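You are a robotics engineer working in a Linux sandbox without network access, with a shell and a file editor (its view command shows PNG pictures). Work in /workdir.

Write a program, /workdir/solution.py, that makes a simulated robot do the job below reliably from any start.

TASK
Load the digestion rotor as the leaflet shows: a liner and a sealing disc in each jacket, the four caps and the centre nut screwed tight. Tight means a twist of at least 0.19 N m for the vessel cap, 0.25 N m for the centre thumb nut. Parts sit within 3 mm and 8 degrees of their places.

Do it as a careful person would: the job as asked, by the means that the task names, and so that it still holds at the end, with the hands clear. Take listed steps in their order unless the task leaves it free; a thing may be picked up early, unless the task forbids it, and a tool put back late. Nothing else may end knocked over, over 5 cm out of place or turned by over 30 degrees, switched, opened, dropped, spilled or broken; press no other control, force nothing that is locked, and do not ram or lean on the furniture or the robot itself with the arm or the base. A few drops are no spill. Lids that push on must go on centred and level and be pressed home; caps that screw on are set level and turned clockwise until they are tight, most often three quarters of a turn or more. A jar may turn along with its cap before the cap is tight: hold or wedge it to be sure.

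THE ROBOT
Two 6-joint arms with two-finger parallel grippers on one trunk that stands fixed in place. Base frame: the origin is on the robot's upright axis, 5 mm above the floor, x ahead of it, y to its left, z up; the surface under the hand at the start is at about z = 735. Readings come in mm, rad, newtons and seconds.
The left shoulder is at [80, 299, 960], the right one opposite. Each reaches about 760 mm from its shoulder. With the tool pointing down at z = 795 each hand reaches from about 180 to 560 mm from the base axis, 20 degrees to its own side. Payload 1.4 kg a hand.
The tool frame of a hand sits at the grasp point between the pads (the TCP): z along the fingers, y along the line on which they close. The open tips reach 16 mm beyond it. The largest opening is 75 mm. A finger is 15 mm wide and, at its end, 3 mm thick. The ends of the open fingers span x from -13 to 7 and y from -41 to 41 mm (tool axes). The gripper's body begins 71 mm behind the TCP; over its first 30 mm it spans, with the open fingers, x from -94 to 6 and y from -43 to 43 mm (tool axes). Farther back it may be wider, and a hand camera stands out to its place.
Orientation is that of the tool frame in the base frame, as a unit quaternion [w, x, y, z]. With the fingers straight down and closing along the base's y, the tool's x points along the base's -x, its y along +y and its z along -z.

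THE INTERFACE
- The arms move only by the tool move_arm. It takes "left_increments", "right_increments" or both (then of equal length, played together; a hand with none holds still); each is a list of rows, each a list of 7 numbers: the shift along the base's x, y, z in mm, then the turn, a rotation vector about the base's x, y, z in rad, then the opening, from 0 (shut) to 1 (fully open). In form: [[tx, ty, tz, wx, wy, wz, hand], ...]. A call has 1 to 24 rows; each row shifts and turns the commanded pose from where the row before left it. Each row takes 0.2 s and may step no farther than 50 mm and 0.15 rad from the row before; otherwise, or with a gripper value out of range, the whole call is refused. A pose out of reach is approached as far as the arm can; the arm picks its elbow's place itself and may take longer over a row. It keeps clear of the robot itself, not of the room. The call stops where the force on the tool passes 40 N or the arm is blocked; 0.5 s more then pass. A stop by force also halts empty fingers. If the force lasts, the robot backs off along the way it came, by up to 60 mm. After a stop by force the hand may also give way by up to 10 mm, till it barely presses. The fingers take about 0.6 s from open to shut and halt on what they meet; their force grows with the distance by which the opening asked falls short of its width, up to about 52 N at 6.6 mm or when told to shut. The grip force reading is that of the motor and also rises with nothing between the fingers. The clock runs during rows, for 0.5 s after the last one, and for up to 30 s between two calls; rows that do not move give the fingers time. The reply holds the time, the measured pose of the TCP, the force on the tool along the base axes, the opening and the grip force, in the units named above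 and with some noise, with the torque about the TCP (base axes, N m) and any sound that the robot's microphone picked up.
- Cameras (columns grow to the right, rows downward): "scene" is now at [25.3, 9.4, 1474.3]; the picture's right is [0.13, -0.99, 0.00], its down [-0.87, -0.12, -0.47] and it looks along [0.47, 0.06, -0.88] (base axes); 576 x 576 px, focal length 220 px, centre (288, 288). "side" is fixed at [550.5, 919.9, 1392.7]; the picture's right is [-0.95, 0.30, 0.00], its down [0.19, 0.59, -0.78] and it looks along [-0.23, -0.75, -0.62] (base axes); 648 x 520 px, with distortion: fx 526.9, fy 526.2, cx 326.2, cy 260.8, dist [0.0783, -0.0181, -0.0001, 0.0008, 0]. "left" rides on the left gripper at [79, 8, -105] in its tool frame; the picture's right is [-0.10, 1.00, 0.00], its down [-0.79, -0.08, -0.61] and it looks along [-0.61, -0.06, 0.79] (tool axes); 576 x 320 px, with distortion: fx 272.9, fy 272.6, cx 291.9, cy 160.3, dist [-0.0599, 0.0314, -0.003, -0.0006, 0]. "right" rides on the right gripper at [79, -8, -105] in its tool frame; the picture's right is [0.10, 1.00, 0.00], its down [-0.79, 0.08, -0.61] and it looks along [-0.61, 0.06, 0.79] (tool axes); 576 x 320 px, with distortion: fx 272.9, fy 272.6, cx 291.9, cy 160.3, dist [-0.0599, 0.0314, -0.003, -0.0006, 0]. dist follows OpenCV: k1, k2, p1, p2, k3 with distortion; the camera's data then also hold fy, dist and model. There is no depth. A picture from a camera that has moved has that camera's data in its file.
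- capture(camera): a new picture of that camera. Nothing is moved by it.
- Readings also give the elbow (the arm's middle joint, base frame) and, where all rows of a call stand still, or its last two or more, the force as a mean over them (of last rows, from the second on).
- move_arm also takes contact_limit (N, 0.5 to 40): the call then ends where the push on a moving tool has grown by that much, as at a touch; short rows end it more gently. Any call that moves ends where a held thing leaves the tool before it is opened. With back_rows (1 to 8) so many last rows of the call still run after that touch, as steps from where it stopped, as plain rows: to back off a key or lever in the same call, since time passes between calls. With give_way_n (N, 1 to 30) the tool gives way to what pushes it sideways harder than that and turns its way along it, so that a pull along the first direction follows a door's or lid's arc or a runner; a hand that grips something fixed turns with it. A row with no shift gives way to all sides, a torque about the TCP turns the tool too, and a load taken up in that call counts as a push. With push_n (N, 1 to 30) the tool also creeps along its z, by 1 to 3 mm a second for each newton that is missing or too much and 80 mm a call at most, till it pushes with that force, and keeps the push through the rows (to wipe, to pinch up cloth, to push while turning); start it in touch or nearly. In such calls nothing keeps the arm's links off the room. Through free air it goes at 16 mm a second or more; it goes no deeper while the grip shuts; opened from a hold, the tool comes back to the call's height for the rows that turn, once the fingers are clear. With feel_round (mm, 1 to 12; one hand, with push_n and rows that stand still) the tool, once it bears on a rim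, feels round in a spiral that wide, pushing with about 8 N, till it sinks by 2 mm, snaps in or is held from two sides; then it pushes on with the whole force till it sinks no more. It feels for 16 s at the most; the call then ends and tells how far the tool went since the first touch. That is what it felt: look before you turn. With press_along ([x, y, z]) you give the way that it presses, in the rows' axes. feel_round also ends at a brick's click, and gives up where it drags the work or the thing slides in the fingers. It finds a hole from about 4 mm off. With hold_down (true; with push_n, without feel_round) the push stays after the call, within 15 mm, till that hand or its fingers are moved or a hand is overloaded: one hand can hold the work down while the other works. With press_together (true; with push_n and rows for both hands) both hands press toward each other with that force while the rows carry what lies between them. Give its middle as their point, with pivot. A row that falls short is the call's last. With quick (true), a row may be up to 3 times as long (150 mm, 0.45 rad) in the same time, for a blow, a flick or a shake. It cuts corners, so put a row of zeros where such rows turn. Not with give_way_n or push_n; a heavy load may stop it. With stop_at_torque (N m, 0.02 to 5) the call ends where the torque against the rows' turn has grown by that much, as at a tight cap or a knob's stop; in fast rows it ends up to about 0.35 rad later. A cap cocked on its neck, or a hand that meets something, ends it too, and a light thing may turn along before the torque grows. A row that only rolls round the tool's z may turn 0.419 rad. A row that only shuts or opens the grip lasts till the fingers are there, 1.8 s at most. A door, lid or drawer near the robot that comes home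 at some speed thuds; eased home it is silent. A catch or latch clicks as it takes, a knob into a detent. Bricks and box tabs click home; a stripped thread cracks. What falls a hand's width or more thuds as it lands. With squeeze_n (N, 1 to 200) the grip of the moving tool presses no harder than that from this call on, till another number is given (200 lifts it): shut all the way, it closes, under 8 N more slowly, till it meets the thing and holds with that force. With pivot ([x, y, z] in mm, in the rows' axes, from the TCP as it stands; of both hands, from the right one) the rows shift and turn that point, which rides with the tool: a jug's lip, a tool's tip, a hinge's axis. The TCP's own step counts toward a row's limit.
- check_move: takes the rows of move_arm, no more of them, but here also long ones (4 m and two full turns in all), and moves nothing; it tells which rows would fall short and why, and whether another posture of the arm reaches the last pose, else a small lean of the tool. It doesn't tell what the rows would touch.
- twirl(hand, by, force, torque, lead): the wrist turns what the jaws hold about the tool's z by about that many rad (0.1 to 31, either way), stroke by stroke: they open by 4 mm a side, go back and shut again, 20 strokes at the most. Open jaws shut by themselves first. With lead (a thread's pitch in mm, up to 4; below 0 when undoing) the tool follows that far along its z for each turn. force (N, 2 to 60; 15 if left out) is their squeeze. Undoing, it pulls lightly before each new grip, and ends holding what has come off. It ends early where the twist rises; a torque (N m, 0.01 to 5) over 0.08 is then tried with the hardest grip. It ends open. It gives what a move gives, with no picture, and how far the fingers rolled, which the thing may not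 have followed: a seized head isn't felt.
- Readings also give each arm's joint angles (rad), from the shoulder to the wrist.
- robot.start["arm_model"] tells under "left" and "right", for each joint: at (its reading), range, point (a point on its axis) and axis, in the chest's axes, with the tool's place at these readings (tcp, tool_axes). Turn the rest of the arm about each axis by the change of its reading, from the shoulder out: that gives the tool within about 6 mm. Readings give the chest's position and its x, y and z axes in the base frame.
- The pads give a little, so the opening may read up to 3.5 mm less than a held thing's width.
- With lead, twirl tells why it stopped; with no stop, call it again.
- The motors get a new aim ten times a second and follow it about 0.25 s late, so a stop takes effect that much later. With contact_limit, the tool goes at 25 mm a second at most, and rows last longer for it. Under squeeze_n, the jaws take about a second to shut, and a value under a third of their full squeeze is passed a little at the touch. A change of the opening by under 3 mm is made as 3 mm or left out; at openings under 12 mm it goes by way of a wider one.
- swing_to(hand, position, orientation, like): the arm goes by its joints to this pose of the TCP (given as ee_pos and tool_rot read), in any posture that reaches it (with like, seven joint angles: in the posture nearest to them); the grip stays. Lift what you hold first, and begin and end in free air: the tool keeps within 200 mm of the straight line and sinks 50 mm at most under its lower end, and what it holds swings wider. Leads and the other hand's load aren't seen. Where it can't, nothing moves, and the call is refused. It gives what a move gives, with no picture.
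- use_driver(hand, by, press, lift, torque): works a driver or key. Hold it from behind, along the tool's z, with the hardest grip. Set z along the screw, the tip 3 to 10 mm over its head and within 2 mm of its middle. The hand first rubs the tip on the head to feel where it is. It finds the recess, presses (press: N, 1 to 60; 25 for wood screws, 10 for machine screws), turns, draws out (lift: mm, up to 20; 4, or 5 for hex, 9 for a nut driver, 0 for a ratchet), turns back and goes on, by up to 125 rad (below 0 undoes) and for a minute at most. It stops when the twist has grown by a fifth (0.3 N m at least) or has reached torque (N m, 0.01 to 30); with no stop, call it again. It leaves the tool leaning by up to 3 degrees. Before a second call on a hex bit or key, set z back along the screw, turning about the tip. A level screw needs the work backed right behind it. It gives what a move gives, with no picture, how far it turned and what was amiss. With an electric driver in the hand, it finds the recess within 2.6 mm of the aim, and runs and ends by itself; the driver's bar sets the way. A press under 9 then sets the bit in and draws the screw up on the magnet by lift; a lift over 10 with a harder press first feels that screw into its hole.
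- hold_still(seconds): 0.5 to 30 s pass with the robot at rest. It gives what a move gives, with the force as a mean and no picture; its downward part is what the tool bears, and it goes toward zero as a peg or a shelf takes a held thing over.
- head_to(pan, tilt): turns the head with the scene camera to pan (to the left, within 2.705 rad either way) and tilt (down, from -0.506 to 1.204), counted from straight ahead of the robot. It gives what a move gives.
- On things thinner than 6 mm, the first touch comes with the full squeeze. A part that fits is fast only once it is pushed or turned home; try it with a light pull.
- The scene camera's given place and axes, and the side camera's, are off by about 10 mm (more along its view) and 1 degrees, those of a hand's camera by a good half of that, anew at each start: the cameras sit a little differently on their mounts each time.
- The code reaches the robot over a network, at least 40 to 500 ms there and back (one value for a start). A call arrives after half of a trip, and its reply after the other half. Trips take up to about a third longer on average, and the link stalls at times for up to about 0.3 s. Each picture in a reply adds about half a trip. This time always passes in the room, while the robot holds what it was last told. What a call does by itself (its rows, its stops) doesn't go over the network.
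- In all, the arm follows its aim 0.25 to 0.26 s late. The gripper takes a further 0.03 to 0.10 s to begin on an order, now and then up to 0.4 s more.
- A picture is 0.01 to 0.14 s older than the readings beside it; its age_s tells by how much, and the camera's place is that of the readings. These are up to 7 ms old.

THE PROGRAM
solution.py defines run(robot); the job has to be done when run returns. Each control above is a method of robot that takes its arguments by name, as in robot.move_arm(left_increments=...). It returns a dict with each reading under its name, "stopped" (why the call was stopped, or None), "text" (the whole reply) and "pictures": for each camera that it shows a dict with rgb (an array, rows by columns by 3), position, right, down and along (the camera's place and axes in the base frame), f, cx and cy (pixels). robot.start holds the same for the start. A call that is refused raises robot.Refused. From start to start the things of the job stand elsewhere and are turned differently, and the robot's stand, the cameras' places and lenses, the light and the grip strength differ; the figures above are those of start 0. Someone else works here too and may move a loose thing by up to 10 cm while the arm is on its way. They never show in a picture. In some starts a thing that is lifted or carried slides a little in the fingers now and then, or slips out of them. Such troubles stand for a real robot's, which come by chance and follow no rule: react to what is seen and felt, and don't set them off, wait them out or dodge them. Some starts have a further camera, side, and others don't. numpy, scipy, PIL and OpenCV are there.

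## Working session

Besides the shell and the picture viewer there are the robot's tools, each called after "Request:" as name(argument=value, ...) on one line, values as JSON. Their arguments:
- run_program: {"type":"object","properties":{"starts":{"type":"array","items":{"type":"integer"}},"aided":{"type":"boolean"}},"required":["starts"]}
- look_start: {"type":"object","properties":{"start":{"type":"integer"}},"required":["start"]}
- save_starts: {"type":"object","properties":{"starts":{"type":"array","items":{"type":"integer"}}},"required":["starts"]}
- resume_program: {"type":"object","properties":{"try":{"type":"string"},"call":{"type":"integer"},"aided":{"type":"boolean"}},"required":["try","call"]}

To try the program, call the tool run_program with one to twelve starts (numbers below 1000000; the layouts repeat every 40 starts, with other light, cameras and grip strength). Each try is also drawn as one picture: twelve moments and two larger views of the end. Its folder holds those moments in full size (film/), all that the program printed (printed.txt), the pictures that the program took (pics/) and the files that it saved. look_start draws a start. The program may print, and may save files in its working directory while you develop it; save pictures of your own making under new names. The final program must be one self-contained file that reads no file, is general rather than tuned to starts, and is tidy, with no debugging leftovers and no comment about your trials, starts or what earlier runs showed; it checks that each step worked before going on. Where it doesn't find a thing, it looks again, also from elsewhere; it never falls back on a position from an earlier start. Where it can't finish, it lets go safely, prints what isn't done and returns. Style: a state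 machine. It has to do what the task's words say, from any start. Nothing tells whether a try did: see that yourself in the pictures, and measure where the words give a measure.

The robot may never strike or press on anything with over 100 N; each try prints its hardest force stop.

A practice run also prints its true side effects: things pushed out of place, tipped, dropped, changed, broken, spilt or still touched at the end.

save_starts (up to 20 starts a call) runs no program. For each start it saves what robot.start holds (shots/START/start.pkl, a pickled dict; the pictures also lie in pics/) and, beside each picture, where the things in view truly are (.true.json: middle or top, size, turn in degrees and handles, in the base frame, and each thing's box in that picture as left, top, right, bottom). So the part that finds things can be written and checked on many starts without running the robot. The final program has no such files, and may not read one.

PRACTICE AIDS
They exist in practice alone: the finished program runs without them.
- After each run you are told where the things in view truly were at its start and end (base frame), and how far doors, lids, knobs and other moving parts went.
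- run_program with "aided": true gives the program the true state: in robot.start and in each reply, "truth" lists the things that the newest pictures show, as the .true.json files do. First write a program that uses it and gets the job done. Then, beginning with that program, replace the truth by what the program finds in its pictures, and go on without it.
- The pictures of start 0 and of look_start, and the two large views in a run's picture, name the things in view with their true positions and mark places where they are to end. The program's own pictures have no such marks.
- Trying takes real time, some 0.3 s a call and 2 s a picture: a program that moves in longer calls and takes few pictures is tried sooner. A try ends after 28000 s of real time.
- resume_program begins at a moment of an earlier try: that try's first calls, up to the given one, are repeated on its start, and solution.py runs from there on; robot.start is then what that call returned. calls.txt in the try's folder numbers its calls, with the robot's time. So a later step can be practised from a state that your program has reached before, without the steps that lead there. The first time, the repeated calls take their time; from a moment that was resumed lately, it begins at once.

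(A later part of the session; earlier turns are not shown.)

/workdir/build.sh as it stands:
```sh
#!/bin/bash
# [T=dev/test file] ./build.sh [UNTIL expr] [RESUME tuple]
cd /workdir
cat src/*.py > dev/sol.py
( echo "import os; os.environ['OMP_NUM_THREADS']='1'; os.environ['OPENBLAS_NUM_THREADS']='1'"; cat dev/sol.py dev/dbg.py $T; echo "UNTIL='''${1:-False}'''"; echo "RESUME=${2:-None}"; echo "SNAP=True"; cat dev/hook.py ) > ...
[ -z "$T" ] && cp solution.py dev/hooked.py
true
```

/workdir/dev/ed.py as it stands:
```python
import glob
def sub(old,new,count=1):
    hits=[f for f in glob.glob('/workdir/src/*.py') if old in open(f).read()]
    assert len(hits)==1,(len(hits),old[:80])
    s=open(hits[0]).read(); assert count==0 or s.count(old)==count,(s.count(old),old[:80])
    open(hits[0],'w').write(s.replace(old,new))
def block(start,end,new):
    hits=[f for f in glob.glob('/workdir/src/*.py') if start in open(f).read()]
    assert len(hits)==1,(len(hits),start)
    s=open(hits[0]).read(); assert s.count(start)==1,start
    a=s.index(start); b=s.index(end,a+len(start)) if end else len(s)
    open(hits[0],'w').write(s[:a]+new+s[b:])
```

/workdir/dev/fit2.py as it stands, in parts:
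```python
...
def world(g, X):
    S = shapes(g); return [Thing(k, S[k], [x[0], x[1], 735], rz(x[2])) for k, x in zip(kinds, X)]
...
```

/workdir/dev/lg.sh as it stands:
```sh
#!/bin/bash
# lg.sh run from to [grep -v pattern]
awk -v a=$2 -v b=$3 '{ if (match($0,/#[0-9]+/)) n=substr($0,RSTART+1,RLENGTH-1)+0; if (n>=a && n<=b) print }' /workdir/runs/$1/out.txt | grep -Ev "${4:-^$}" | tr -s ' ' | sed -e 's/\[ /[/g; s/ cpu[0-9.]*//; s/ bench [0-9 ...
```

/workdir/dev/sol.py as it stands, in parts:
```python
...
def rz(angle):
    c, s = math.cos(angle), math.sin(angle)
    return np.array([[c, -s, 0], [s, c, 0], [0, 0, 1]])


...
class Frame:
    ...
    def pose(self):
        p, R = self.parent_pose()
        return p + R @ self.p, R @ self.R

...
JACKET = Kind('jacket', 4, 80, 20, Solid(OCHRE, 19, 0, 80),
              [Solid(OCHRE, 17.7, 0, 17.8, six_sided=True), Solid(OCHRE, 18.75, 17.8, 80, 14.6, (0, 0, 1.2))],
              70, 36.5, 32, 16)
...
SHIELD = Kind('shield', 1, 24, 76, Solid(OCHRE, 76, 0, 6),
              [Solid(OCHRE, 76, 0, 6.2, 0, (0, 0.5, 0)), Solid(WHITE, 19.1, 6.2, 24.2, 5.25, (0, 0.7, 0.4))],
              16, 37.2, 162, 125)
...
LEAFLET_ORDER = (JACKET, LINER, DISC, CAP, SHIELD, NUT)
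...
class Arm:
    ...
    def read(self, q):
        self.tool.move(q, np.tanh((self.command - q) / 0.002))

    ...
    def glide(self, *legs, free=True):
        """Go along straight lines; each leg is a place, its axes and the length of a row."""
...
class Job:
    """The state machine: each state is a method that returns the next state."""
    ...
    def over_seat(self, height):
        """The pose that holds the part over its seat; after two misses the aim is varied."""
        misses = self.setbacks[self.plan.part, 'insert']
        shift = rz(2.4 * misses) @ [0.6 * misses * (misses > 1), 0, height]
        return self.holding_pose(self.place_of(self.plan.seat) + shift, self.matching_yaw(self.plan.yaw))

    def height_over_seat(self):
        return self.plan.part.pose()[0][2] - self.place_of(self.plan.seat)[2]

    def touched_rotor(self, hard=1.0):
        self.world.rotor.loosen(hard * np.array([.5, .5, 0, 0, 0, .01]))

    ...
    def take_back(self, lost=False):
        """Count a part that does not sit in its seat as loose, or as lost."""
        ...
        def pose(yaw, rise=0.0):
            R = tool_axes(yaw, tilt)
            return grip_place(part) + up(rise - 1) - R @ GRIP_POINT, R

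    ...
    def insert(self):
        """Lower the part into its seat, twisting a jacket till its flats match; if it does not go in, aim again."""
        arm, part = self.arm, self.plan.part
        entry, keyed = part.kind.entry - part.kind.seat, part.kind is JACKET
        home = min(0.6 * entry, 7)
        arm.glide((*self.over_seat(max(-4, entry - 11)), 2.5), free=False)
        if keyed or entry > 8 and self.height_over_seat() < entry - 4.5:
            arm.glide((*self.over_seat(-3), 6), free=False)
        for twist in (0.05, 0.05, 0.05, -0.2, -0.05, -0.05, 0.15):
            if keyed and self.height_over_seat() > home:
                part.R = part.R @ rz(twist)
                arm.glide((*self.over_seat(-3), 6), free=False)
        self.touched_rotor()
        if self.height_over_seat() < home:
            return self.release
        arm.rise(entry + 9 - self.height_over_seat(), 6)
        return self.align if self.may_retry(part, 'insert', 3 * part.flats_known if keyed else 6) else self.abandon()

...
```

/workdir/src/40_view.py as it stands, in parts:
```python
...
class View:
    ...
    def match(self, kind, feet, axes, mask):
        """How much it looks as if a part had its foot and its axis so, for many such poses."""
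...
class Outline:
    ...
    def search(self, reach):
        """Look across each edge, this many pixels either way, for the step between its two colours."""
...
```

```bash
cd /workdir && dev/lg.sh 032_start155 745 790 | grep -v "^==" | cut -c1-130 | head -70; grep "REL shield" runs/032_start155/out.txt | awk 'NR%4==1' | tr -s ' ' | cut -d' ' -f4- | paste -sd'|'
```

```text
 #745 look scene rotor [501.8 -122.1] -1.793 r92 s95 j91 j97 n100
 truth [479.0, -72.0, 852.0] [6.4 3. -4.6] yaw 90.0 7.7 tilt 0
 #746 move l n24 t1289 p [294.6 507.8 1044.9] e [65. -5.9 -13.8] [-174 74 0 -141 -5 -9] F [0 -1 -4] Tz 0.02 gap 58.0
 #747 move l n4 t1291 p [229. 515.9 1060.4] e [-0.6 2.1 1.7] [7 2 -8 1 -3 -12] F [0 0 -3] Tz -0.02 gap 58.0
 #748 move r n19 t1295 p [624.8 -358.9 831.5] e [-1.5 0. 1.4] [1 -4 1 8 -5 -7] F [-7 1 0] Tz -0.09 gap 58.0
 #749 look right rotor [501.8 -122.1] -1.793 s84
 truth [619.0, -359.0, 760.0] [3.3 5.7 -2.8] yaw 79.0 15.6 tilt 0
 #750 move r n6 t1298 p [634. -354.3 788.8] e [0.1 0.2 -0.5] [0 4 -6 5 1 0] F [-2 0 2] Tz -0.03 gap 58.0
 #751 look right rotor [501.8 -122.1] -1.793 s73
 truth [619.0, -359.0, 760.0] [2. 6. -2.8] yaw 79.0 12.9 tilt 0
 #752 move r n2 t1300 p [634.2 -355.5 790.6] e [0.3 -1.1 1.4] [-2 3 -12 12 1 4] F [0 1 0] Tz 0.0 gap 37.0
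 #753 move r n6 t1302 p [631.8 -355.8 822.4] e [-3.2 0.2 -9.8] [0 18 -2 6 -2 0] F [1 0 -3] Tz 0.0 gap 37.0
 #754 move r n19 t1307 p [512.2 -104. 971.2] e [-0.7 -0.9 -4.7] [-2 18 -17 19 5 10] F [9 4 1] Tz 0.05 gap 37.0
 #755 look right rotor [501.8 -122.1] -1.793 s86
 held [-0.6 0.1 0.5] lean 1.5 sup 0.87
 truth [512.0, -117.0, 940.0] [10.7 7.2 -3.4] yaw 72.0 13.3 tilt 1
 REL shield 2.6 4.8 -0.5 0.4
 #756 move r n4 t1309 p [511.1 -102.9 954.2] e [-0.9 -0.7 -3.9] [-3 17 -18 21 8 6] F [6 2 0] Tz 0.05 gap 37.0
 #757 move r n1 t1310 p [510.2 -103.6 954. ] e [-1.8 -1.3 -4.1] [-2 0 13 -3 4 4] F [6 2 0] Tz -0.01 gap 37.0
 #758 move r n1 t1310 p [510.7 -104. 953.2] e [-1.2 -1.8 -5. ] [-3 3 11 -4 2 6] F [-4 -2 -4] Tz 0.04 gap 37.0
 #759 move r n1 t1312 p [512. -105.5 958.5] e [-0.2 -2.5 0.3] [-3 -3 4 1 -5 1] F [6 2 -2] Tz -0.01 gap 37.0
 #760 look right rotor [501.8 -122.1] -1.793 s81
 held [-0.6 0. 0.4] lean 0.4 sup 0.82
 truth [514.0, -117.0, 927.0] [12.1 7.1 -2.9] yaw 72.0 13.7 tilt 1
 REL shield 4.1 5.1 -0.0 0.4
 #761 move r n1 t1313 p [512. -104.1 958.5] e [-0.1 -1.4 0.5] [0 -2 2 1 -8 1] F [-2 -2 -3] Tz 0.0 gap 37.0
 #762 look right rotor [501.8 -122.1] -1.793 s82
 held [-0.6 0. 0.4] lean 0.4 sup 0.83
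 truth [514.0, -117.0, 928.0] [12.3 5.8 -2.5] yaw 72.0 13.5 tilt 1
 REL shield 4.6 3.9 0.4 0.4
 #763 move r n7 t1316 p [512.1 -104. 953. ] e [0. -0.5 11.1] [0 -13 -19 21 -4 0] F [6 3 5] Tz 0.01 gap 37.0
 #764 move r n3 t1317 p [512.7 -103.9 959.8] e [0.4 0. -1. ] [0 -3 10 -12 -1 1] F [-5 -3 -2] Tz 0.02 gap 37.0
 #765 look right rotor [501.8 -122.1] -1.793 s81
 held [-0.6 0. 0.5] lean 0.9 sup 0.81
 truth [515.0, -116.0, 930.0] [12. 7.6 -2.7] yaw 72.0 13.6 tilt 1
 REL shield 3.8 5.5 0.2 0.4
 #766 move r n1 t1318 p [512.6 -101.9 957.4] e [0.8 0. 0.8] [0 3 -7 3 -2 3] F [0 -1 -1] Tz 0.03 gap 37.0
 #767 look right rotor [501.8 -122.1] -1.793 s84
 held [-0.6 0. 0.4] lean 0.2 sup 0.84
 truth [514.0, -115.0, 927.0] [11.2 7.3 -3.6] yaw 72.0 13.5 tilt 1
 REL shield 3.0 5.0 -0.7 0.4
 #768 move r n7 t1321 p [511.1 -103.8 952.9] e [-0.3 -1.9 11. ] [-2 -20 -8 14 -4 -2] F [2 2 4] Tz 0.0 gap 37.0
 #769 move r n3 t1322 p [510.2 -103.8 961.9] e [-1. 0. 0.9] [1 -2 -1 4 0 2] F [-2 -1 -3] Tz 0.03 gap 37.0
 #770 look right rotor [501.8 -122.1] -1.793 s79
 held [-0.6 0. 0.4] lean 0.8 sup 0.79
 truth [512.0, -115.0, 931.0] [11.6 7.6 -3.1] yaw 72.0 13.5 tilt 1
 REL shield 3.4 5.4 -0.2 0.4
 #771 move r n1 t1324 p [512.1 -105.1 957.8] e [-0.7 0.4 1.3] [2 -9 11 -8 -1 1] F [-2 -2 -1] Tz 0.0 gap 37.0
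 #772 look right rotor [501.8 -122.1] -1.793 s81
 held [-0.6 0. 0.4] lean 0.3 sup 0.81
 truth [513.0, -115.0, 928.0] [11.6 8.1 -2.7] yaw 72.0 13.4 tilt 1
 REL shield 3.3 5.9 0.2 0.4
 #773 move r n7 t1326 p [511.4 -105. 952.9] e [-1. 0.3 12.6] [2 -20 -14 19 -2 -1] F [7 2 6] Tz 0.0 gap 37.0
 #774 move r n3 t1328 p [510. -106.3 959.7] e [-1.6 -1.2 -1.1] [-1 -3 7 2 0 2] F [-1 -2 -3] Tz -0.03 gap 37.0
 #775 look right rotor [501.8 -122.1] -1.793 s81
 held [-0.6 0. 0.4] lean 0.2 sup 0.82
 truth [512.0, -118.0, 929.0] [11.7 8.1 -3. ] yaw 72.0 13.8 tilt 1
 REL shield 3.4 5.9 -0.1 0.4
 #776 move r n1 t1329 p [512.3 -100.4 958.3] e [-0.7 0.3 1.8] [1 -8 8 -5 2 1] F [-6 -3 -2] Tz 0.04 gap 37.0
 #777 move r n1 t1330 p [512.4 -100.5 955.5] e [-0.6 0.4 -0.9] [0 2 -1 2 3 1] F [-6 -3 -4] Tz 0.05 gap 37.0
 #778 look right rotor [501.8 -122.1] -1.793 s83
 held [-0.6 0. 0.4] lean 0.2 sup 0.84
 truth [514.0, -113.0, 926.0] [11.4 7.1 -2.9] yaw 72.0 13.4 tilt 0
 REL shield 3.3 4.9 -0.0 0.4
 #779 move r n7 t1333 p [512.7 -101.6 953.3] e [-0.1 -0.5 11.4] [-1 -13 -21 23 -2 -5] F [6 2 5] Tz 0.0 gap 37.0
 #780 move r n3 t1334 p [512.6 -101.3 959.1] e [-0.2 0.4 -1.7] [1 9 -10 10 0 -2] F [-4 -2 -3] Tz 0.07 gap 37.0
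 #781 look right rotor [501.8 -122.1] -1.793 s83
 held [-0.6 0. 0.4] lean 0.2 sup 0.83
 truth [514.0, -114.0, 929.0] [11.5 6. -3.7] yaw 71.0 12.9 tilt 1
 REL shield 3.7 3.8 -0.8 0.4
2.6 4.8 -0.5 0.4|3.0 5.0 -0.7 0.4|3.3 4.9 -0.0 0.4|4.4 5.5 -1.2 0.4|6.1 1.7 -0.8 0.4|6.9 4.3 -0.8 0.4|7.2 3.4 -0.2 0.4|6.8 2.9 -0.7 0.4|6.4 3.8 -0.2 0.4|6.9 3.0 -0.1 0.4|5.4 4.8 -1.0 0.4|5.6 4.8 -0.3 0.4|5.3 5.4 -0.4 0.4|6.1 4.8 -1.3 0.4|4.9 2.3 0.0 0.4|6.1 4.1 -0.5 0.4|5.1 5.2 -0.1 0.4|4.5 6.0 -0.1 0.4|4.7 3.5 -0.1 0.4|4.9 3.3 -0.8 0.4|5.6 5.4 -0.8 0.4|5.8 5.2 0.2 0.4|6.0 4.5 -0.6 0.4|6.5 3.7 -1.0 0.4|4.9 4.1 -1.0 0.4|5.6 3.3 -1.1 0.4|5.5 4.7 -0.4 0.4|5.3 5.1 -1.1 0.4|6.1 3.6 -0.5 0.4|4.3 4.4 -1.2 0.4|3.8 4.3 -0.2 0.4|3.6 5.3 -0.3 0.4|4.6 5.1 -0.2 0.4|5.0 4.5 0.1 0.4|5.8 3.4 -0.5 0.4|4.7 4.8 -0.7 0.4|5.1 3.9 -0.4 0.4|5.1 3.4 -0.7 0.4|5.3 3.9 -0.6 0.4|4.7 3.5 -1.3 0.4|6.4 2.8 -0.4 0.4|4.4 4.4 -0.8 0.4|4.7 3.7 -0.6 0.4|3.6 2.4 -1.6 0.4|4.2 3.9 -0.1 0.4|4.8 3.6 -1.0 0.4|5.2 4.4 -0.8 0.4|3.9 5.6 0.7 0.4|5.8 4.3 -1.0 0.4|6.9 2.9 -0.6 0.4|5.8 3.4 -0.6 0.4|5.3 4.6 -0.7 0.4|4.1 5.3 -0.8 0.4|5.3 3.9 -0.4 0.4|5.6 3.9 -0.5 0.4|5.4 4.4 -0.6 0.4|5.6 3.1 -1.2 0.4|5.5 4.1 0.1 0.4|5.2 2.9 -1.0 0.4|4.8 3.8 -0.2 0.4|5.2 2.5 -1.2 0.4|5.1 3.3 -0.2 0.4|5.2 4.2 -0.8 0.4|5.6 4.5 -0.6 0.4|4.5 4.3 -1.1 0.4|5.5 4.4 -0.7 0.4|4.6 4.6 -0.1 0.4|5.2 3.6 -0.1 0.4|4.3 5.3 0.5 0.4|5.5 5.0 -1.1 0.4|5.3 4.0 0.4 0.4|4.1 4.7 -0.8 0.4|5.0 2.9 -1.1 0.4|4.2 2.8 -0.7 0.4|3.4 4.9 0.5 0.4|5.3 3.9 0.6 0.4|4.1 3.8 -0.3 0.4|4.6 5.0 -0.9 0.4|4.7 3.1 -0.1 0.4|6.0 3.0 -0.8 0.4|4.4 3.1 -0.8 0.4|3.1 4.5 -1.3 0.4|4.1 3.3 -0.2 0.4|4.3 2.7 -0.6 0.4|3.6 4.5 -0.2 0.4|5.2 2.0 -0.7 0.4|5.4 3.5 -1.1 0.4|4.5 4.5 -0.1 0.4|5.3 4.0 -0.8 0.4
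```

```bash
cd /workdir && for f in runs/03[012]*/out.txt; do echo -n "$(echo $f | cut -c6-8,15-17) "; grep "REL shield" $f | sed -n 2p | tr -s ' ' | cut -d' ' -f4- ; done | paste -sd'|'
```

```text
030116 030123 -1.7 -1.3 -1.3 0.5|030125 -0.6 1.4 -0.1 0.4|030126 -0.1 0.6 -1.2 0.4|030130 -0.5 -0.1 -0.7 0.4|030132 -1.5 2.6 -1.0 0.6|03084/ 1.4 -4.5 -1.4 0.4|03088/ 03089/ -0.1 1.2 -0.6 0.5|03097/ -0.5 -0.9 -0.4 0.4|031116 -1.0 -1.3 -0.6 0.5|031133 -1.6 -0.6 -1.0 0.6|031134 -0.4 0.5 -0.5 0.4|031135 -0.2 -1.2 -1.9 0.7|031136 0.4 0.2 0.2 0.4|031138 031139 -0.8 -0.3 -1.3 0.6|031140 -1.1 1.7 -1.3 0.5|031143 0.0 0.1 -0.6 0.5|031154 -1.2 2.7 -1.1 0.4|03188/ -0.8 1.1 -0.8 0.9|03189/ 0.2 -1.2 -0.9 0.5|032138 -0.5 -0.6 -0.5 0.5|032144 1.1 -1.8 -0.4 0.4|032145 1.3 -0.6 -0.1 0.7|032146 032147 0.4 -0.8 -0.0 0.5|032148 0.2 1.8 0.1 0.5|032149 0.3 0.7 -0.4 0.8|032150 -1.0 -0.5 -1.8 0.7|032151 -1.3 -0.8 -0.2 0.7|032152 -1.1 1.7 0.2 0.4|032153 2.8 0.9 -0.7 0.5|032155 4.1 5.1 -0.0 0.4
```

```bash
cd /workdir && python - <<'EOF'
import cv2,numpy as np,re
fs=['032_start155/v0755','032_start155/v0760']
for r in ('031_start88','032_start145'):
    L=open('runs/%s/out.txt'%r).read(); n=int(re.search(r'== #(\d+) .* align shield',L).group(1)); fs.append('%s/v%04d'%(r,n+1))
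ims=[cv2.imread('runs/%s.jpg'%f) for f in fs]
cv2.imwrite('v/a.png',np.vstack([np.hstack(ims[:2]),np.hstack(ims[2:])]))
EOF
```

```text
(no output)
```

View /workdir/v/a.png

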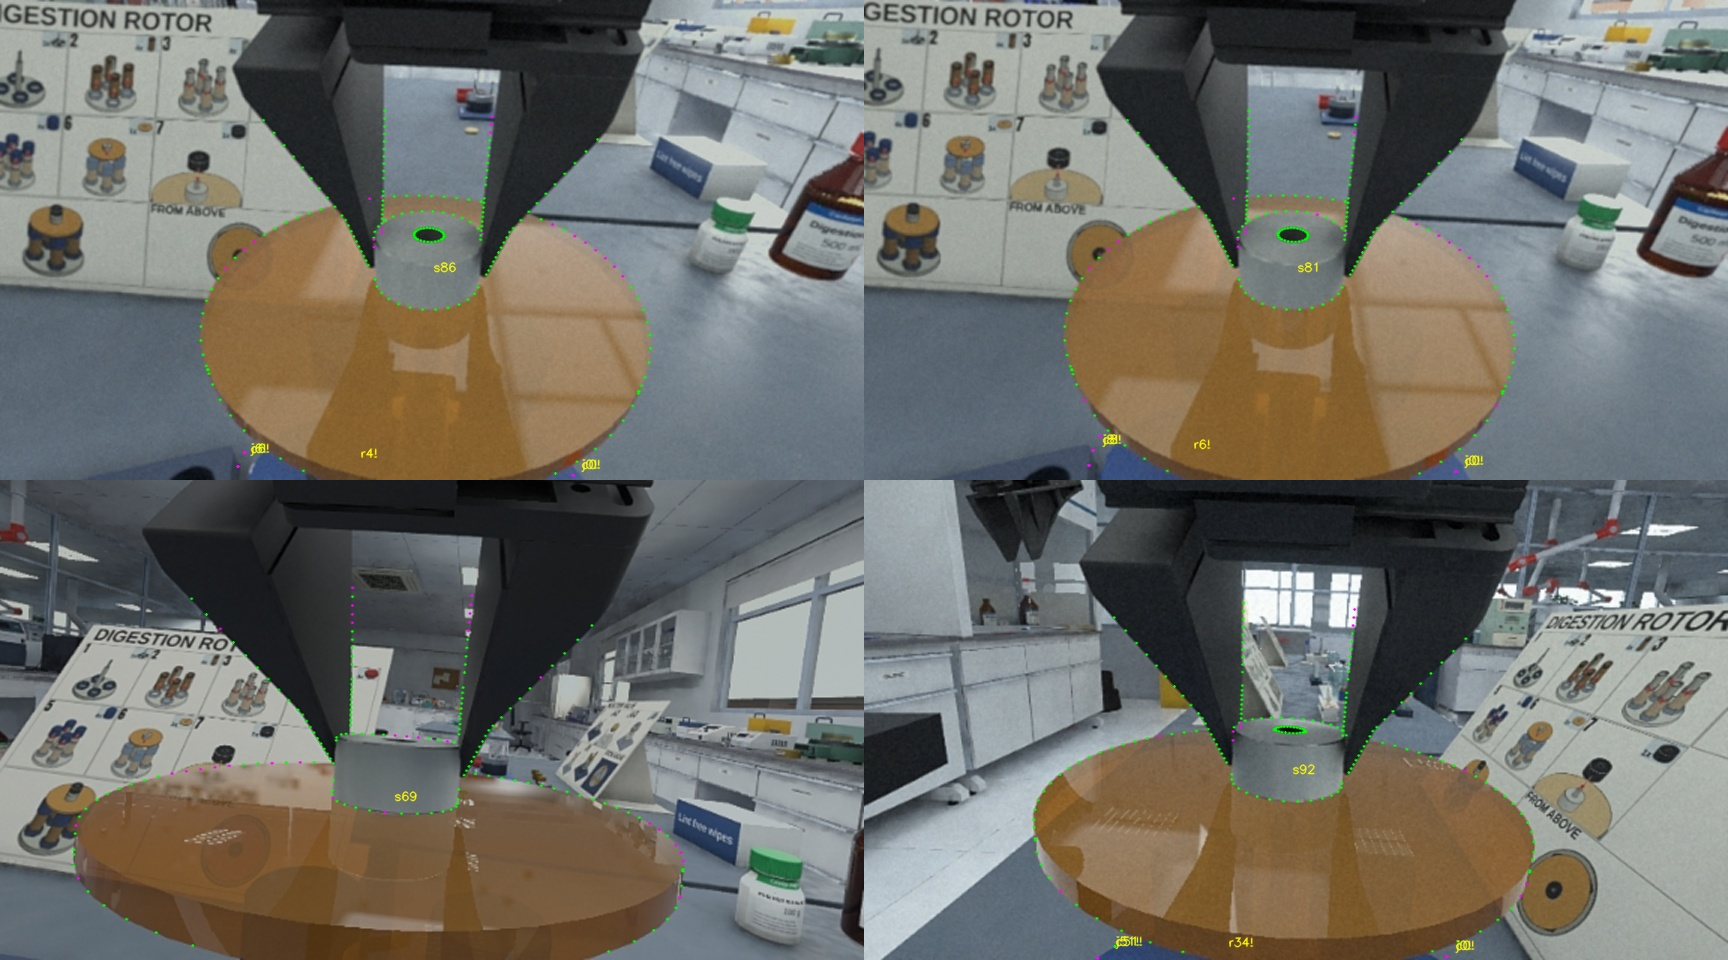

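```bash
cd /workdir/dev && cat > e75.py <<'EOF'
from ed import *
block('''        """Lower the part into its seat, twisting''','''        self.touched_rotor()
        if self.height_over_seat() < home''','''        """Lower the part into its seat; if it does not go in, aim again.

        The shield hides the post, so it feels for it in a spiral; a jacket is twisted till its flats match."""
        arm, part = self.arm, self.plan.part
        entry, keyed = part.kind.entry - part.kind.seat, part.kind is JACKET
        home, (p, R) = min(0.6 * entry, 7), self.over_seat(max(-4, entry - 11))
        arm.glide((p, R, 2.5), free=False)
        for angles in 2.8 * np.sqrt(np.arange(4, 84)).reshape(-1, 10):
            if part.kind is SHIELD and self.height_over_seat() > entry - 4.5:
                arm.glide(*[(p + rz(angle) @ [0.42 * angle, 0, 0], R, 2.5) for angle in angles], free=False)
        if keyed or entry > 8 and self.height_over_seat() < entry - 4.5:
            arm.glide((*self.over_seat(-3), 6), free=False)
        for twist in (0.05, 0.05, 0.05, -0.2, -0.05, -0.05, 0.15):
            if keyed and self.height_over_seat() > home:
                part.R = part.R @ rz(twist)
                arm.glide((*self.over_seat(-3), 6), free=False)
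''')
sub('''                arm.glide(*[(p + rz(angle) @ [0.42 * angle, 0, 0], R, 2.5) for angle in angles], free=False)
''','''                arm.glide(*[(p + rz(angle) @ [0.42 * angle, 0, 0], R, 2.5) for angle in angles], free=False)
                if self.height_over_seat() < entry - 4.5:
                    self.world.rotor.p = part.pose()[0] * [1, 1, 0]
                    self.touched_rotor(10)
''')
EOF
python e75.py; cat > T_shield.py <<'EOF'

LEAFLET_ORDER_ALL = LEAFLET_ORDER
_choose = Job.choose
_open = Job.open_seats
def _open2(self, kind): return _open(self, kind) if kind is SHIELD else []
Job.open_seats = _open2
_ins = Job.insert
_cnt = [0]
def insert(self):
    k = _cnt[0]; _cnt[0] += 1
    off = rz(2.1 * k + self.robot.start['left_ee_pos'][0]) @ [4 + 1.2 * k, 0, 0]
    self.world.rotor.p = self.world.rotor.p + off; n0 = self.robot.n
    r = _ins(self); print('SPIRAL', off, r.__name__, self.robot.n - n0)
    if r.__name__ != 'release': self.world.rotor.p = self.world.rotor.p - off
    self.touched_rotor(10)
    return r
Job.insert = insert
_chk = Job.check
def check(self):
    r = _chk(self)
    if _cnt[0] < 6:
        self.take_back(); self.failed.clear()
    return r
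Job.check = check
EOF
cd ..; T=dev/T_shield.py ./build.sh "spy.n>260"
```

```text
(no output)
```

Request:
run_program(starts=[155,84,153], aided=true)

```text
start 155: the program ran to its end; ended at 226 s after 156 calls; force stops 0; side effects: none; picture: runs/033_start155/film.png
truly, at the start (base frame, mm): pressure jacket middle [638.0, 123.0, 788.0], turned -59.0 degrees; sample liner middle [560.0, 138.0, 784.0], turned 118.0 degrees; sealing disc middle [346.0, -107.0, 757.0], turned -78.0 degrees; pressure jacket middle [663.0, -90.0, 788.0], turned 151.0 degrees; sample liner middle [491.0, 63.0, 784.0], turned 3.0 degrees; sealing disc middle [622.0, -208.0, 757.0], turned -84.0 degrees; pressure jacket middle [429.0, 198.0, 788.0], turned 136.0 degrees; sample liner middle [683.0, 216.0, 784.0], turned 64.0 degrees; sealing disc middle [411.0, -261.0, 757.0], turned 107.0 degrees; pressure jacket middle [356.0, 237.0, 788.0], turned 27.0 degrees; sample liner middle [371.0, -24.0, 784.0], turned 81.0 degrees; sealing disc middle [350.0, -426.0, 757.0], turned 143.0 degrees; rotor shield middle [619.0, -359.0, 760.0], turned 79.0 degrees; vessel cap middle [487.0, -642.0, 767.0], turned -61.0 degrees; vessel cap middle [523.0, -524.0, 767.0], turned -23.0 degrees; vessel cap middle [349.0, -647.0, 767.0], turned 3.0 degrees
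truly, at the end (base frame, mm): pressure jacket middle [638.0, 123.0, 788.0], turned -59.0 degrees; sample liner middle [560.0, 138.0, 784.0], turned 118.0 degrees; sealing disc middle [346.0, -107.0, 757.0], turned -78.0 degrees; pressure jacket middle [663.0, -90.0, 788.0], turned 151.0 degrees; sample liner middle [491.0, 63.0, 784.0], turned 3.0 degrees; sealing disc middle [622.0, -208.0, 757.0], turned -84.0 degrees; pressure jacket middle [429.0, 198.0, 788.0], turned 136.0 degrees; sample liner middle [683.0, 216.0, 784.0], turned 64.0 degrees; sealing disc middle [411.0, -261.0, 757.0], turned 107.0 degrees; pressure jacket middle [356.0, 237.0, 788.0], turned 27.0 degrees; sample liner middle [371.0, -24.0, 784.0], turned 81.0 degrees; sealing disc middle [350.0, -426.0, 757.0], turned 143.0 degrees; rotor shield middle [509.0, -119.0, 884.0], turned 117.0 degrees; vessel cap middle [487.0, -642.0, 767.0], turned -61.0 degrees; vessel cap middle [523.0, -524.0, 767.0], turned -23.0 degrees; vessel cap middle [349.0, -647.0, 767.0], turned 3.0 degrees
t226 w219 n156 [0, 0, 0, 0, 1, 0] 0 survey1 search1 choose7 approa6 grasp6 carry6 align6 insert6 releas6 check6 finish1 report1

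start 84: the program ran to its end; ended at 771 s after 375 calls; force stops 0; side effects: none; picture: runs/033_start84/film.png
truly, at the start (base frame, mm): pressure jacket middle [303.0, 433.0, 779.0], turned 6.0 degrees; sample liner middle [522.0, 442.0, 775.0], turned -99.0 degrees; sealing disc middle [458.0, 168.0, 748.0], turned -117.0 degrees; pressure jacket middle [417.0, 413.0, 779.0], turned 76.0 degrees; sample liner middle [342.0, 265.0, 775.0], turned -74.0 degrees; sealing disc middle [399.0, 226.0, 748.0], turned 78.0 degrees; pressure jacket middle [273.0, 238.0, 779.0], turned -72.0 degrees; sample liner middle [299.0, 333.0, 775.0], turned -150.0 degrees; sealing disc middle [385.0, -189.0, 748.0], turned 31.0 degrees; pressure jacket middle [619.0, 225.0, 779.0], turned -70.0 degrees; sample liner middle [609.0, 63.0, 775.0], turned -89.0 degrees; sealing disc middle [267.0, -294.0, 748.0], turned -2.0 degrees; rotor shield middle [513.0, -255.0, 751.0], turned -173.0 degrees; vessel cap middle [539.0, -409.0, 758.0], turned -165.0 degrees; vessel cap middle [300.0, -162.0, 758.0], turned -166.0 degrees; vessel cap middle [428.0, -457.0, 758.0], turned -91.0 degrees
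truly, at the end (base frame, mm): pressure jacket middle [303.0, 433.0, 779.0], turned 6.0 degrees; sample liner middle [522.0, 442.0, 775.0], turned -99.0 degrees; sealing disc middle [458.0, 168.0, 748.0], turned -117.0 degrees; pressure jacket middle [417.0, 413.0, 779.0], turned 76.0 degrees; sample liner middle [342.0, 265.0, 775.0], turned -74.0 degrees; sealing disc middle [399.0, 226.0, 748.0], turned 78.0 degrees; pressure jacket middle [273.0, 238.0, 779.0], turned -72.0 degrees; sample liner middle [299.0, 333.0, 775.0], turned -150.0 degrees; sealing disc middle [381.0, -205.0, 748.0], turned 30.0 degrees; pressure jacket middle [619.0, 225.0, 779.0], turned -70.0 degrees; sample liner middle [609.0, 63.0, 775.0], turned -89.0 degrees; sealing disc middle [267.0, -294.0, 748.0], turned -2.0 degrees; rotor shield middle [402.0, -113.0, 769.0], turned -115.0 degrees; vessel cap middle [539.0, -409.0, 758.0], turned -165.0 degrees; vessel cap middle [300.0, -162.0, 758.0], turned -166.0 degrees; vessel cap middle [428.0, -457.0, 758.0], turned -91.0 degrees
t771 w564 n375 [0, 0, 0, 0, 0, 0] 0 survey1 search3 choose8 approa5 grasp4 carry4 align3 insert3 releas3 check4 recove1

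start 153: the program ran to its end; ended at 616 s after 284 calls; force stops 0; side effects: none; picture: runs/033_start153/film.png
truly, at the start (base frame, mm): pressure jacket middle [529.0, 100.0, 783.0], turned 171.0 degrees; sample liner middle [526.0, 317.0, 779.0], turned -77.0 degrees; sealing disc middle [503.0, 191.0, 752.0], turned 176.0 degrees; pressure jacket middle [418.0, 170.0, 783.0], turned 167.0 degrees; sample liner middle [659.0, 311.0, 779.0], turned 22.0 degrees; sealing disc middle [652.0, -84.0, 752.0], turned -56.0 degrees; pressure jacket middle [327.0, 391.0, 783.0], turned 105.0 degrees; sample liner middle [538.0, 433.0, 779.0], turned 125.0 degrees; sealing disc middle [413.0, 371.0, 752.0], turned 12.0 degrees; pressure jacket middle [455.0, 246.0, 783.0], turned -82.0 degrees; sample liner middle [353.0, 13.0, 779.0], turned 169.0 degrees; sealing disc middle [345.0, 104.0, 752.0], turned 92.0 degrees; rotor shield middle [522.0, -216.0, 755.0], turned -2.0 degrees; vessel cap middle [314.0, -99.0, 762.0], turned -14.0 degrees; vessel cap middle [656.0, -220.0, 762.0], turned -46.0 degrees; vessel cap middle [363.0, -186.0, 762.0], turned 66.0 degrees
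truly, at the end (base frame, mm): pressure jacket middle [529.0, 100.0, 783.0], turned 171.0 degrees; sample liner middle [526.0, 317.0, 779.0], turned -77.0 degrees; sealing disc middle [503.0, 191.0, 752.0], turned 176.0 degrees; pressure jacket middle [418.0, 170.0, 783.0], turned 167.0 degrees; sample liner middle [659.0, 311.0, 779.0], turned 22.0 degrees; sealing disc middle [652.0, -84.0, 752.0], turned -56.0 degrees; pressure jacket middle [327.0, 391.0, 783.0], turned 105.0 degrees; sample liner middle [538.0, 433.0, 779.0], turned 125.0 degrees; sealing disc middle [413.0, 371.0, 752.0], turned 12.0 degrees; pressure jacket middle [455.0, 246.0, 783.0], turned -82.0 degrees; sample liner middle [353.0, 13.0, 779.0], turned 169.0 degrees; sealing disc middle [345.0, 104.0, 752.0], turned 92.0 degrees; rotor shield middle [528.0, -33.0, 879.0], turned 64.0 degrees; vessel cap middle [314.0, -99.0, 762.0], turned -14.0 degrees; vessel cap middle [656.0, -220.0, 762.0], turned -46.0 degrees; vessel cap middle [363.0, -186.0, 762.0], turned 66.0 degrees
t616 w451 n284 [0, 0, 0, 0, 0, 0] 0 survey1 search3 choose4 approa1 grasp1 carry1 align1 insert1 releas1 check1
```

```bash
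cd /workdir && dev/lg.sh 032_start146 99 200 | grep -v " move " | cut -c1-150 | head -90
```

```text
 | stopped in row 6 (left hand): the held thing left the tool; the commanded pose is now the measured one
== #99 t183 w217 recover jacket 3 [651.4 401.9 886.2] left cost 3.1 tilt 0.40 yaw -0.80 
== #101 t186 w218 choose
 #102 look scene rotor [483.1 92.3] -1.583 r76 s94 j85 j76 j68 c99 c100 c99 c100 d100 d99 d97 d98 l100 l100 l99 n100
== #102 t186 w220 search jacket 3 [651.4 401.9 886.2] left cost 3.1 tilt 0.40 yaw -0.80 
 #104 look scene rotor [483.1 92.3] -1.584 r76 s93 j83 j73 j67 c99 c99 c100 c100 d100 d100 d98 d97 l99 l99 l100 l94 n100
 found jacket[743. 286. 20.] s0.72 lean90 missing []
 #106 look left rotor [483.1 92.3] -1.584 c100 d85 l91 !j[743. 286.]
 found missing ['jacket']
 #108 look scene rotor [483.1 92.4] -1.584 r75 s94 j86 j74 j67 c99 c100 c99 c100 d100 d100 d98 d98 l100 l99 l100 l97 n100
 found jacket[601. 290. 19.] s0.91 lean90 missing []
 #110 look left rotor [482.9 92.8] -1.575 r95 j74 c100 d76 l81
 truth [592.0, 333.0, 749.0] [-10.1 3.3 -0.4] yaw -1.0 25.4 tilt 90
 found jacket[602. 290. 19.] s0.75 lean90 missing []
 #112 look left rotor [482.9 92.7] -1.575 j90 l99
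 truth [592.0, 333.0, 749.0] [-9. 3.2 -0.4] yaw -1.0 -3.2 tilt 90
 found missing []
 #114 look scene rotor [482.9 92.6] -1.576 r74 s94 j83 j71 j84 j66 c98 c99 c99 c100 d100 d100 d98 d97 l99 l100 l100 l93 n100
 truth [592.0, 333.0, 749.0] [-9.3 3.1 -0.4] yaw -1.0 -22.8 tilt 90
 found missing []
== #114 t217 w252 choose
 #115 look scene rotor [483. 92.6] -1.577 r74 s94 j82 j73 j84 j65 c99 c100 c99 c100 d100 d100 d98 d96 l99 l99 l99 l94 n100
 truth [592.0, 333.0, 749.0] [-9.6 3.1 -0.3] yaw -1.0 23.1 tilt 90
== #115 t217 w276 drag jacket 3 [600.6 289.9 749.3] left cost 25.6 tilt 0.55 yaw -0.01 [644. 287.5 769.3]
 #117 look left rotor [482.9 92.6] -1.578 d65 l95 !j[601. 290.]
 truth [592.0, 333.0, 749.0] [-9.6 3.1 -0.3] yaw -1.0 -21.0 tilt 90
 #122 look left rotor [482.9 92.6] -1.578 d67 l86 !j[605. 286.]
 truth [597.0, 333.0, 750.0] [-8.8 7.4 0.7] yaw 0.0 -20.0 tilt 91
 #124 look left rotor [483.4 92.1] -1.579 j93 d61 l90
 truth [590.0, 333.0, 749.0] [-8.4 2.9 -0.5] yaw -1.0 7.5 tilt 90
== #124 t250 w295 choose
 #125 look scene rotor [483.4 92.1] -1.580 r75 s92 j86 j75 j93 j67 c99 c100 c98 c100 d100 d100 d98 d98 l100 l100 l97 n100
 truth [590.0, 333.0, 749.0] [-17.7 -8.6 -0.5] yaw -1.0 14.4 tilt 90
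== #125 t250 w328 drag jacket 3 [602.8 301.9 749.4] left cost 25.5 tilt 0.45 yaw 0.02 [630.7 286.1 769.5]
 #127 look left rotor [483.4 92.1] -1.580 j57 d59 l89
 truth [590.0, 333.0, 749.0] [-8.4 1.6 -0.6] yaw -1.0 0.5 tilt 90
 #132 look left rotor [483. 92.2] -1.580 j58 d66 l91
 truth [594.0, 328.0, 749.0] [-14. 2.2 -0.8] yaw 0.0 -3.4 tilt 90
 #134 look left rotor [483.2 92.4] -1.580 j70 d65 l93
 truth [599.0, 320.0, 750.0] [-8.1 3. 0.2] yaw 0.0 -3.8 tilt 91
 #136 look left rotor [483.2 92.3] -1.580 d66 l90 !j[606. 277.]
 truth [590.0, 321.0, 749.0] [-17. 4. -0.8] yaw -1.0 -4.8 tilt 90
== #136 t281 w347 choose
 #137 look scene rotor [483.3 92.3] -1.581 r75 s93 j85 j74 j95 j66 c99 c100 c99 c100 d100 d100 d98 d99 l100 l100 l96 n100
 truth [590.0, 321.0, 749.0] [-14.6 -6. -0.7] yaw -1.0 1.2 tilt 90
== #137 t281 w378 drag jacket 3 [602.8 287.1 749.7] left cost 25.6 tilt 0.50 yaw 0.92 [647. 284.6 769.8]
 #139 look left rotor [483.2 92.3] -1.581 j52 l94
 truth [590.0, 321.0, 749.0] [-11.3 1.4 -0.8] yaw -1.0 -12.6 tilt 90
 #144 look left rotor [483.3 92.2] -1.581 j68 l87
 truth [593.0, 319.0, 749.0] [-9.6 2.9 -0.7] yaw -1.0 12.3 tilt 90
 #146 look left rotor [483.3 92.2] -1.581 j69 l96
 truth [591.0, 319.0, 749.0] [-8.5 2.5 -0.6] yaw -1.0 6.5 tilt 90
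== #146 t312 w396 choose
 #147 look scene rotor [483.4 92.2] -1.583 r76 s94 j84 j74 j69 c98 c100 c99 c100 d100 d100 d97 d99 l100 l100 l99 n100
 truth [591.0, 319.0, 749.0] [-8.6 2.4 -0.6] yaw -1.0 5.0 tilt 90
== #147 t312 w401 approach jacket 3 [597.9 276.7 749.6] left cost 21.5 tilt 0.49 yaw 1.53 [415. 300. 730.]
 #149 look left rotor [483.4 92.2] -1.583 j81 l96
 truth [591.0, 319.0, 749.0] [-8.1 7.1 -0.8] yaw -1.0 0.8 tilt 90
 FLIPPED
== #149 t319 w406 choose
 #150 look scene rotor [483.4 92.1] -1.584 r74 s93 j81 j72 j96 j68 c99 c100 c98 c100 d100 d97 d98 l100 l100 l100 n100
 truth [591.0, 319.0, 749.0] [-16.4 -5.1 -1. ] yaw -1.0 3.0 tilt 90
== #150 t319 w440 drag jacket 3 [605.6 364. 749.9] left cost 25.6 tilt 0.55 yaw -0.52 [662.9 301.1 770. ]
 #153 look left rotor [483.2 92.7] -1.570 r97 c100 d72 l100 l79 !j[606. 364.]
 truth [591.0, 319.0, 749.0] [-16.3 -5.1 -1.1] yaw -1.0 4.3 tilt 90
 #157 look left rotor [483.3 93. ] -1.570 j71 c97 d72 l72
 truth [601.0, 319.0, 750.0] [-7.1 3.2 0. ] yaw 1.0 -17.1 tilt 91
 #159 look left rotor [483.3 92.9] -1.570 c100 d66 l93 !j[609. 356.]
 truth [590.0, 319.0, 749.0] [-18. 3.1 -1.1] yaw -1.0 -12.0 tilt 90
== #159 t354 w460 choose
 #160 look scene rotor [483.4 92.8] -1.573 r74 s92 j81 j74 j80 j66 c99 c100 c98 c100 d100 d100 d98 d99 l99 l100 l99 n100
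 truth [590.0, 319.0, 749.0] [-17.7 2.9 -1. ] yaw -1.0 -19.4 tilt 90
== #160 t354 w493 drag jacket 3 [608.6 356.1 750. ] left cost 25.4 tilt 0.40 yaw 0.13 [565.3 273.7 770. ]
 #162 look left rotor [483.4 92.8] -1.573 j50 d72 l90
 truth [590.0, 319.0, 749.0] [-11.8 0.8 -0.9] yaw -1.0 11.9 tilt 90
 #167 look left rotor [483.4 92.6] -1.573 j52 d59 l96
 truth [590.0, 319.0, 749.0] [-7.5 2.4 -0.7] yaw -1.0 -16.0 tilt 90
 #169 look left rotor [483.4 92.6] -1.573 j52 d64 l92
 truth [590.0, 319.0, 749.0] [-7.5 1.8 -0.8] yaw -1.0 -8.4 tilt 90
== #169 t383 w511 choose
 #170 look scene rotor [483.5 92.5] -1.575 r75 s91 j82 j72 j83 j67 c99 c99 c100 c100 d100 d100 d98 d99 l99 l100 l96 n100
 truth [590.0, 319.0, 749.0] [-14.3 -5.6 -0.8] yaw -1.0 -7.0 tilt 90
== #170 t383 w552 drag jacket 3 [604.6 364.5 749.9] left cost 25.6 tilt 0.50 yaw 0.91 [646.7 282.1 769.9]
 #172 look left rotor [483.5 92.5] -1.575 j62 l91
 truth [590.0, 319.0, 749.0] [-11.9 1.8 -0.8] yaw -1.0 -4.4 tilt 90
 #176 look left rotor [483.4 92.5] -1.575 j63 l86
 truth [599.0, 316.0, 750.0] [-6.9 2.6 0.2] yaw 0.0 -15.4 tilt 91
 #178 look left rotor [483.4 92.5] -1.575 j64 l93
 truth [590.0, 317.0, 749.0] [-9. 2.7 -0.7] yaw -1.0 -18.9 tilt 90
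== #178 t414 w569 choose
```

```bash
cd /workdir && grep -E "SPIRAL|SEATED|A move" runs/033*/out.txt | cut -c10-150; dev/lg.sh 033_start153 25 45 | grep -v truth | cut -c1-140 | head -40; python - <<'EOF'
import cv2,numpy as np,re
a=cv2.imread('runs/032_start146/v0112.jpg'); b=cv2.imread('runs/032_start146/v0115.jpg')[150:470,150:726]; b=cv2.resize(b,(864,480))
c=cv2.imread('runs/032_start146/v0122.jpg'); d=cv2.imread('runs/032_start146/v0149.jpg')
cv2.imwrite('v/a.png',np.vstack([np.hstack([a,b]),np.hstack([c,d])]))
EOF
```

```text
start153/out.txt:SPIRAL [-4.   0.2  0. ] release 2
start153/out.txt:      SEATED shield True 0.0 0.1 0.9 lean 0.1 sup 0.96
start155/out.txt:SPIRAL [ 0.6 -3.9  0. ] release 2
start155/out.txt:      SEATED shield True -0.0 -0.0 0.9 lean 0.3 sup 0.99
start155/out.txt:SPIRAL [4.  3.3 0. ] release 2
start155/out.txt:      SEATED shield True 0.0 -0.0 0.6 lean 0.2 sup 0.98
start155/out.txt:SPIRAL [-6.   2.2  0. ] release 2
start155/out.txt:      SEATED shield True 0.0 0.1 1.4 lean 0.2 sup 1.00
start155/out.txt:SPIRAL [ 1.3 -7.5  0. ] release 2
start155/out.txt:      SEATED shield True -0.1 -0.0 1.4 lean 0.1 sup 0.98
start155/out.txt:SPIRAL [6.7 5.7 0. ] release 2
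start155/out.txt:      SEATED shield True 0.1 -0.1 1.4 lean 0.0 sup 0.96
start155/out.txt:SPIRAL [-9.4  3.3  0. ] release 2
start155/out.txt:      SEATED shield True 0.1 0.1 1.9 lean 0.3 sup 0.95
start84/out.txt:SPIRAL [ 2.6 -3.1  0. ] release 2
start84/out.txt:      SEATED shield True -0.0 -0.0 1.2 lean 0.3 sup 0.98
start84/out.txt:SPIRAL [1.8 4.9 0. ] release 2
start84/out.txt:      SEATED shield True 0.1 -0.0 0.7 lean 0.5 sup 1.00
start84/out.txt:SPIRAL [-6.3 -1.2  0. ] release 2
start84/out.txt:      SEATED shield True -0.0 0.1 1.5 lean 0.4 sup 1.00
start84/out.txt:A move did not go through: stopped in row 4 (right hand): the held thing left the tool; the commanded pose is now the measure
start84/out.txt:      SEATED shield False 451.4 -8.5 52.6 lean 0.1 sup 0.90
 #25 move r n6 t56 p [518. -212.6 810.3] e [-4.1 -0.6 -7.4] [0 13 4 3 0 0] F [2 1 -5] Tz 0.02 gap 36.3
== #25 t56 w46 carry shield 0 [506.4 -231.2 775.6] right cost 1.0 tilt 0.40 yaw 0.13 
 #26 move r n13 t59 p [522.4 -24.3 964. ] e [-2.3 1. 0.6] [4 1 -5 10 0 -1] F [0 0 -2] Tz -0.05 gap 36.3
== #26 t59 w50 align shield 0 [519.2 -47.7 926.9] right cost 1.0 tilt 0.40 yaw 0.52 
 #27 look right rotor [521.4 -47.9] -1.616 s91 j96 j96
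 held [1.1 0. 0.1] lean 1.0 sup 0.91
 #28 move r n4 t61 p [529.3 -29.8 943.8] e [-2.3 0.6 -3.3] [2 13 -14 18 3 0] F [8 5 2] Tz -0.01 gap 36.3
 #29 move r n1 t62 p [529.2 -28.7 942.4] e [-2. 1.7 -4.7] [4 13 -9 10 2 -2] F [-4 -3 -2] Tz 0.08 gap 36.3
 #30 move r n1 t63 p [530.3 -29. 941.8] e [-1.1 1.3 -5.3] [2 9 2 -1 3 0] F [5 4 0] Tz 0.02 gap 36.3
 #31 move r n1 t63 p [530.8 -30. 942.5] e [-0.5 0.3 -4.5] [0 10 -3 3 3 1] F [-4 -2 -5] Tz 0.04 gap 36.3
 #32 look right rotor [521.6 -47.6] -1.615 s91 j98 j94 d79
 held [1. 0. -0.] lean 0.2 sup 0.91
 #33 move r n1 t64 p [529.3 -27.7 942.4] e [1.4 -2.9 -3.4] [-6 4 6 -3 1 0] F [-13 -9 -7] Tz -0.01 gap 36.3
 #34 move r n1 t65 p [527.3 -25.9 944.1] e [-0.7 -1. -2.6] [-1 5 -2 6 1 0] F [-8 -5 -6] Tz -0.01 gap 36.3
 #35 move r n1 t66 p [529.3 -25.8 947.5] e [1.2 -1.1 0.7] [-4 0 -1 -1 2 0] F [3 1 0] Tz 0.02 gap 36.3
 #36 look right rotor [521.6 -47.4] -1.614 s90 j97 j92 d75
 held [1. 0. -0.] lean 0.1 sup 0.91
== #36 t66 w60 insert shield 0 [522. -48.1 912.2] right cost 1.0 tilt 0.40 yaw 0.52 
 #37 move r n7 t68 p [525.1 -23.6 927.5] e [0.8 1.2 -3.1] [3 6 1 -8 -4 0] F [9 5 1] Tz 0.01 gap 36.3
 #38 move r n5 t70 p [526.2 -26.4 905.7] e [1. 0.1 4.2] [0 -11 7 -8 -3 2] F [9 6 3] Tz 0.01 gap 36.3
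SPIRAL [-4. 0.2 0. ] release 2
== #38 t70 w65 release shield 0 [519.2 -47.1 870.9] right cost 1.0 tilt 0.40 yaw 0.52 
 #39 move r n2 t71 p [525.6 -25.4 905.1] e [0.4 1.1 3.5] [3 -10 7 -9 -6 2] F [2 2 1] Tz -0.03 gap 40.3
 #40 move r n2 t72 p [525.3 -24.7 904.9] e [0.2 1.8 3.3] [5 -10 8 -10 -6 0] F [1 2 0] Tz 0.01 gap 47.3
 #41 move r n5 t74 p [527.5 -23.9 937.4] e [2.1 1.1 2.9] [-1 -9 10 -18 1 2] F [-13 -8 -5] Tz 0.01 gap 47.3
== #41 t74 w68 check shield 0 [518.6 -45.9 870.4] right cost 1.0 tilt 0.40 yaw 0.52 
 #42 look right rotor [517. -46.] -1.612 s95 j98 j95 j100 d76 l96
 SEATED shield True 0.0 0.1 0.9 lean 0.1 sup 0.96
== #42 t74 w69 choose
 #43 look scene rotor [521.1 -46.7] -1.623 r89 s95 j94 j99 j99 j99 c98 c99 d100 d100 d96 l99 l99 l99 l97
== #43 t74 w71 search shield 0 [520.5 -47.4 125.3] right cost 1.0 tilt 0.40 yaw 0.52 
 #44 move r n24 t81 p [274.5 -509.3 1063.2] e [44.9 4.4 4.5] [132 77 -85 -21 -9 0] F [6 -3 5] Tz 0.05 gap 47.3
 #45 move r n4 t83 p [232.6 -514.1 1062.7] e [3.1 -0.5 3.9] [13 -4 -10 -4 -9 -2] F [2 -1 2] Tz 0.06 gap 47.3
```

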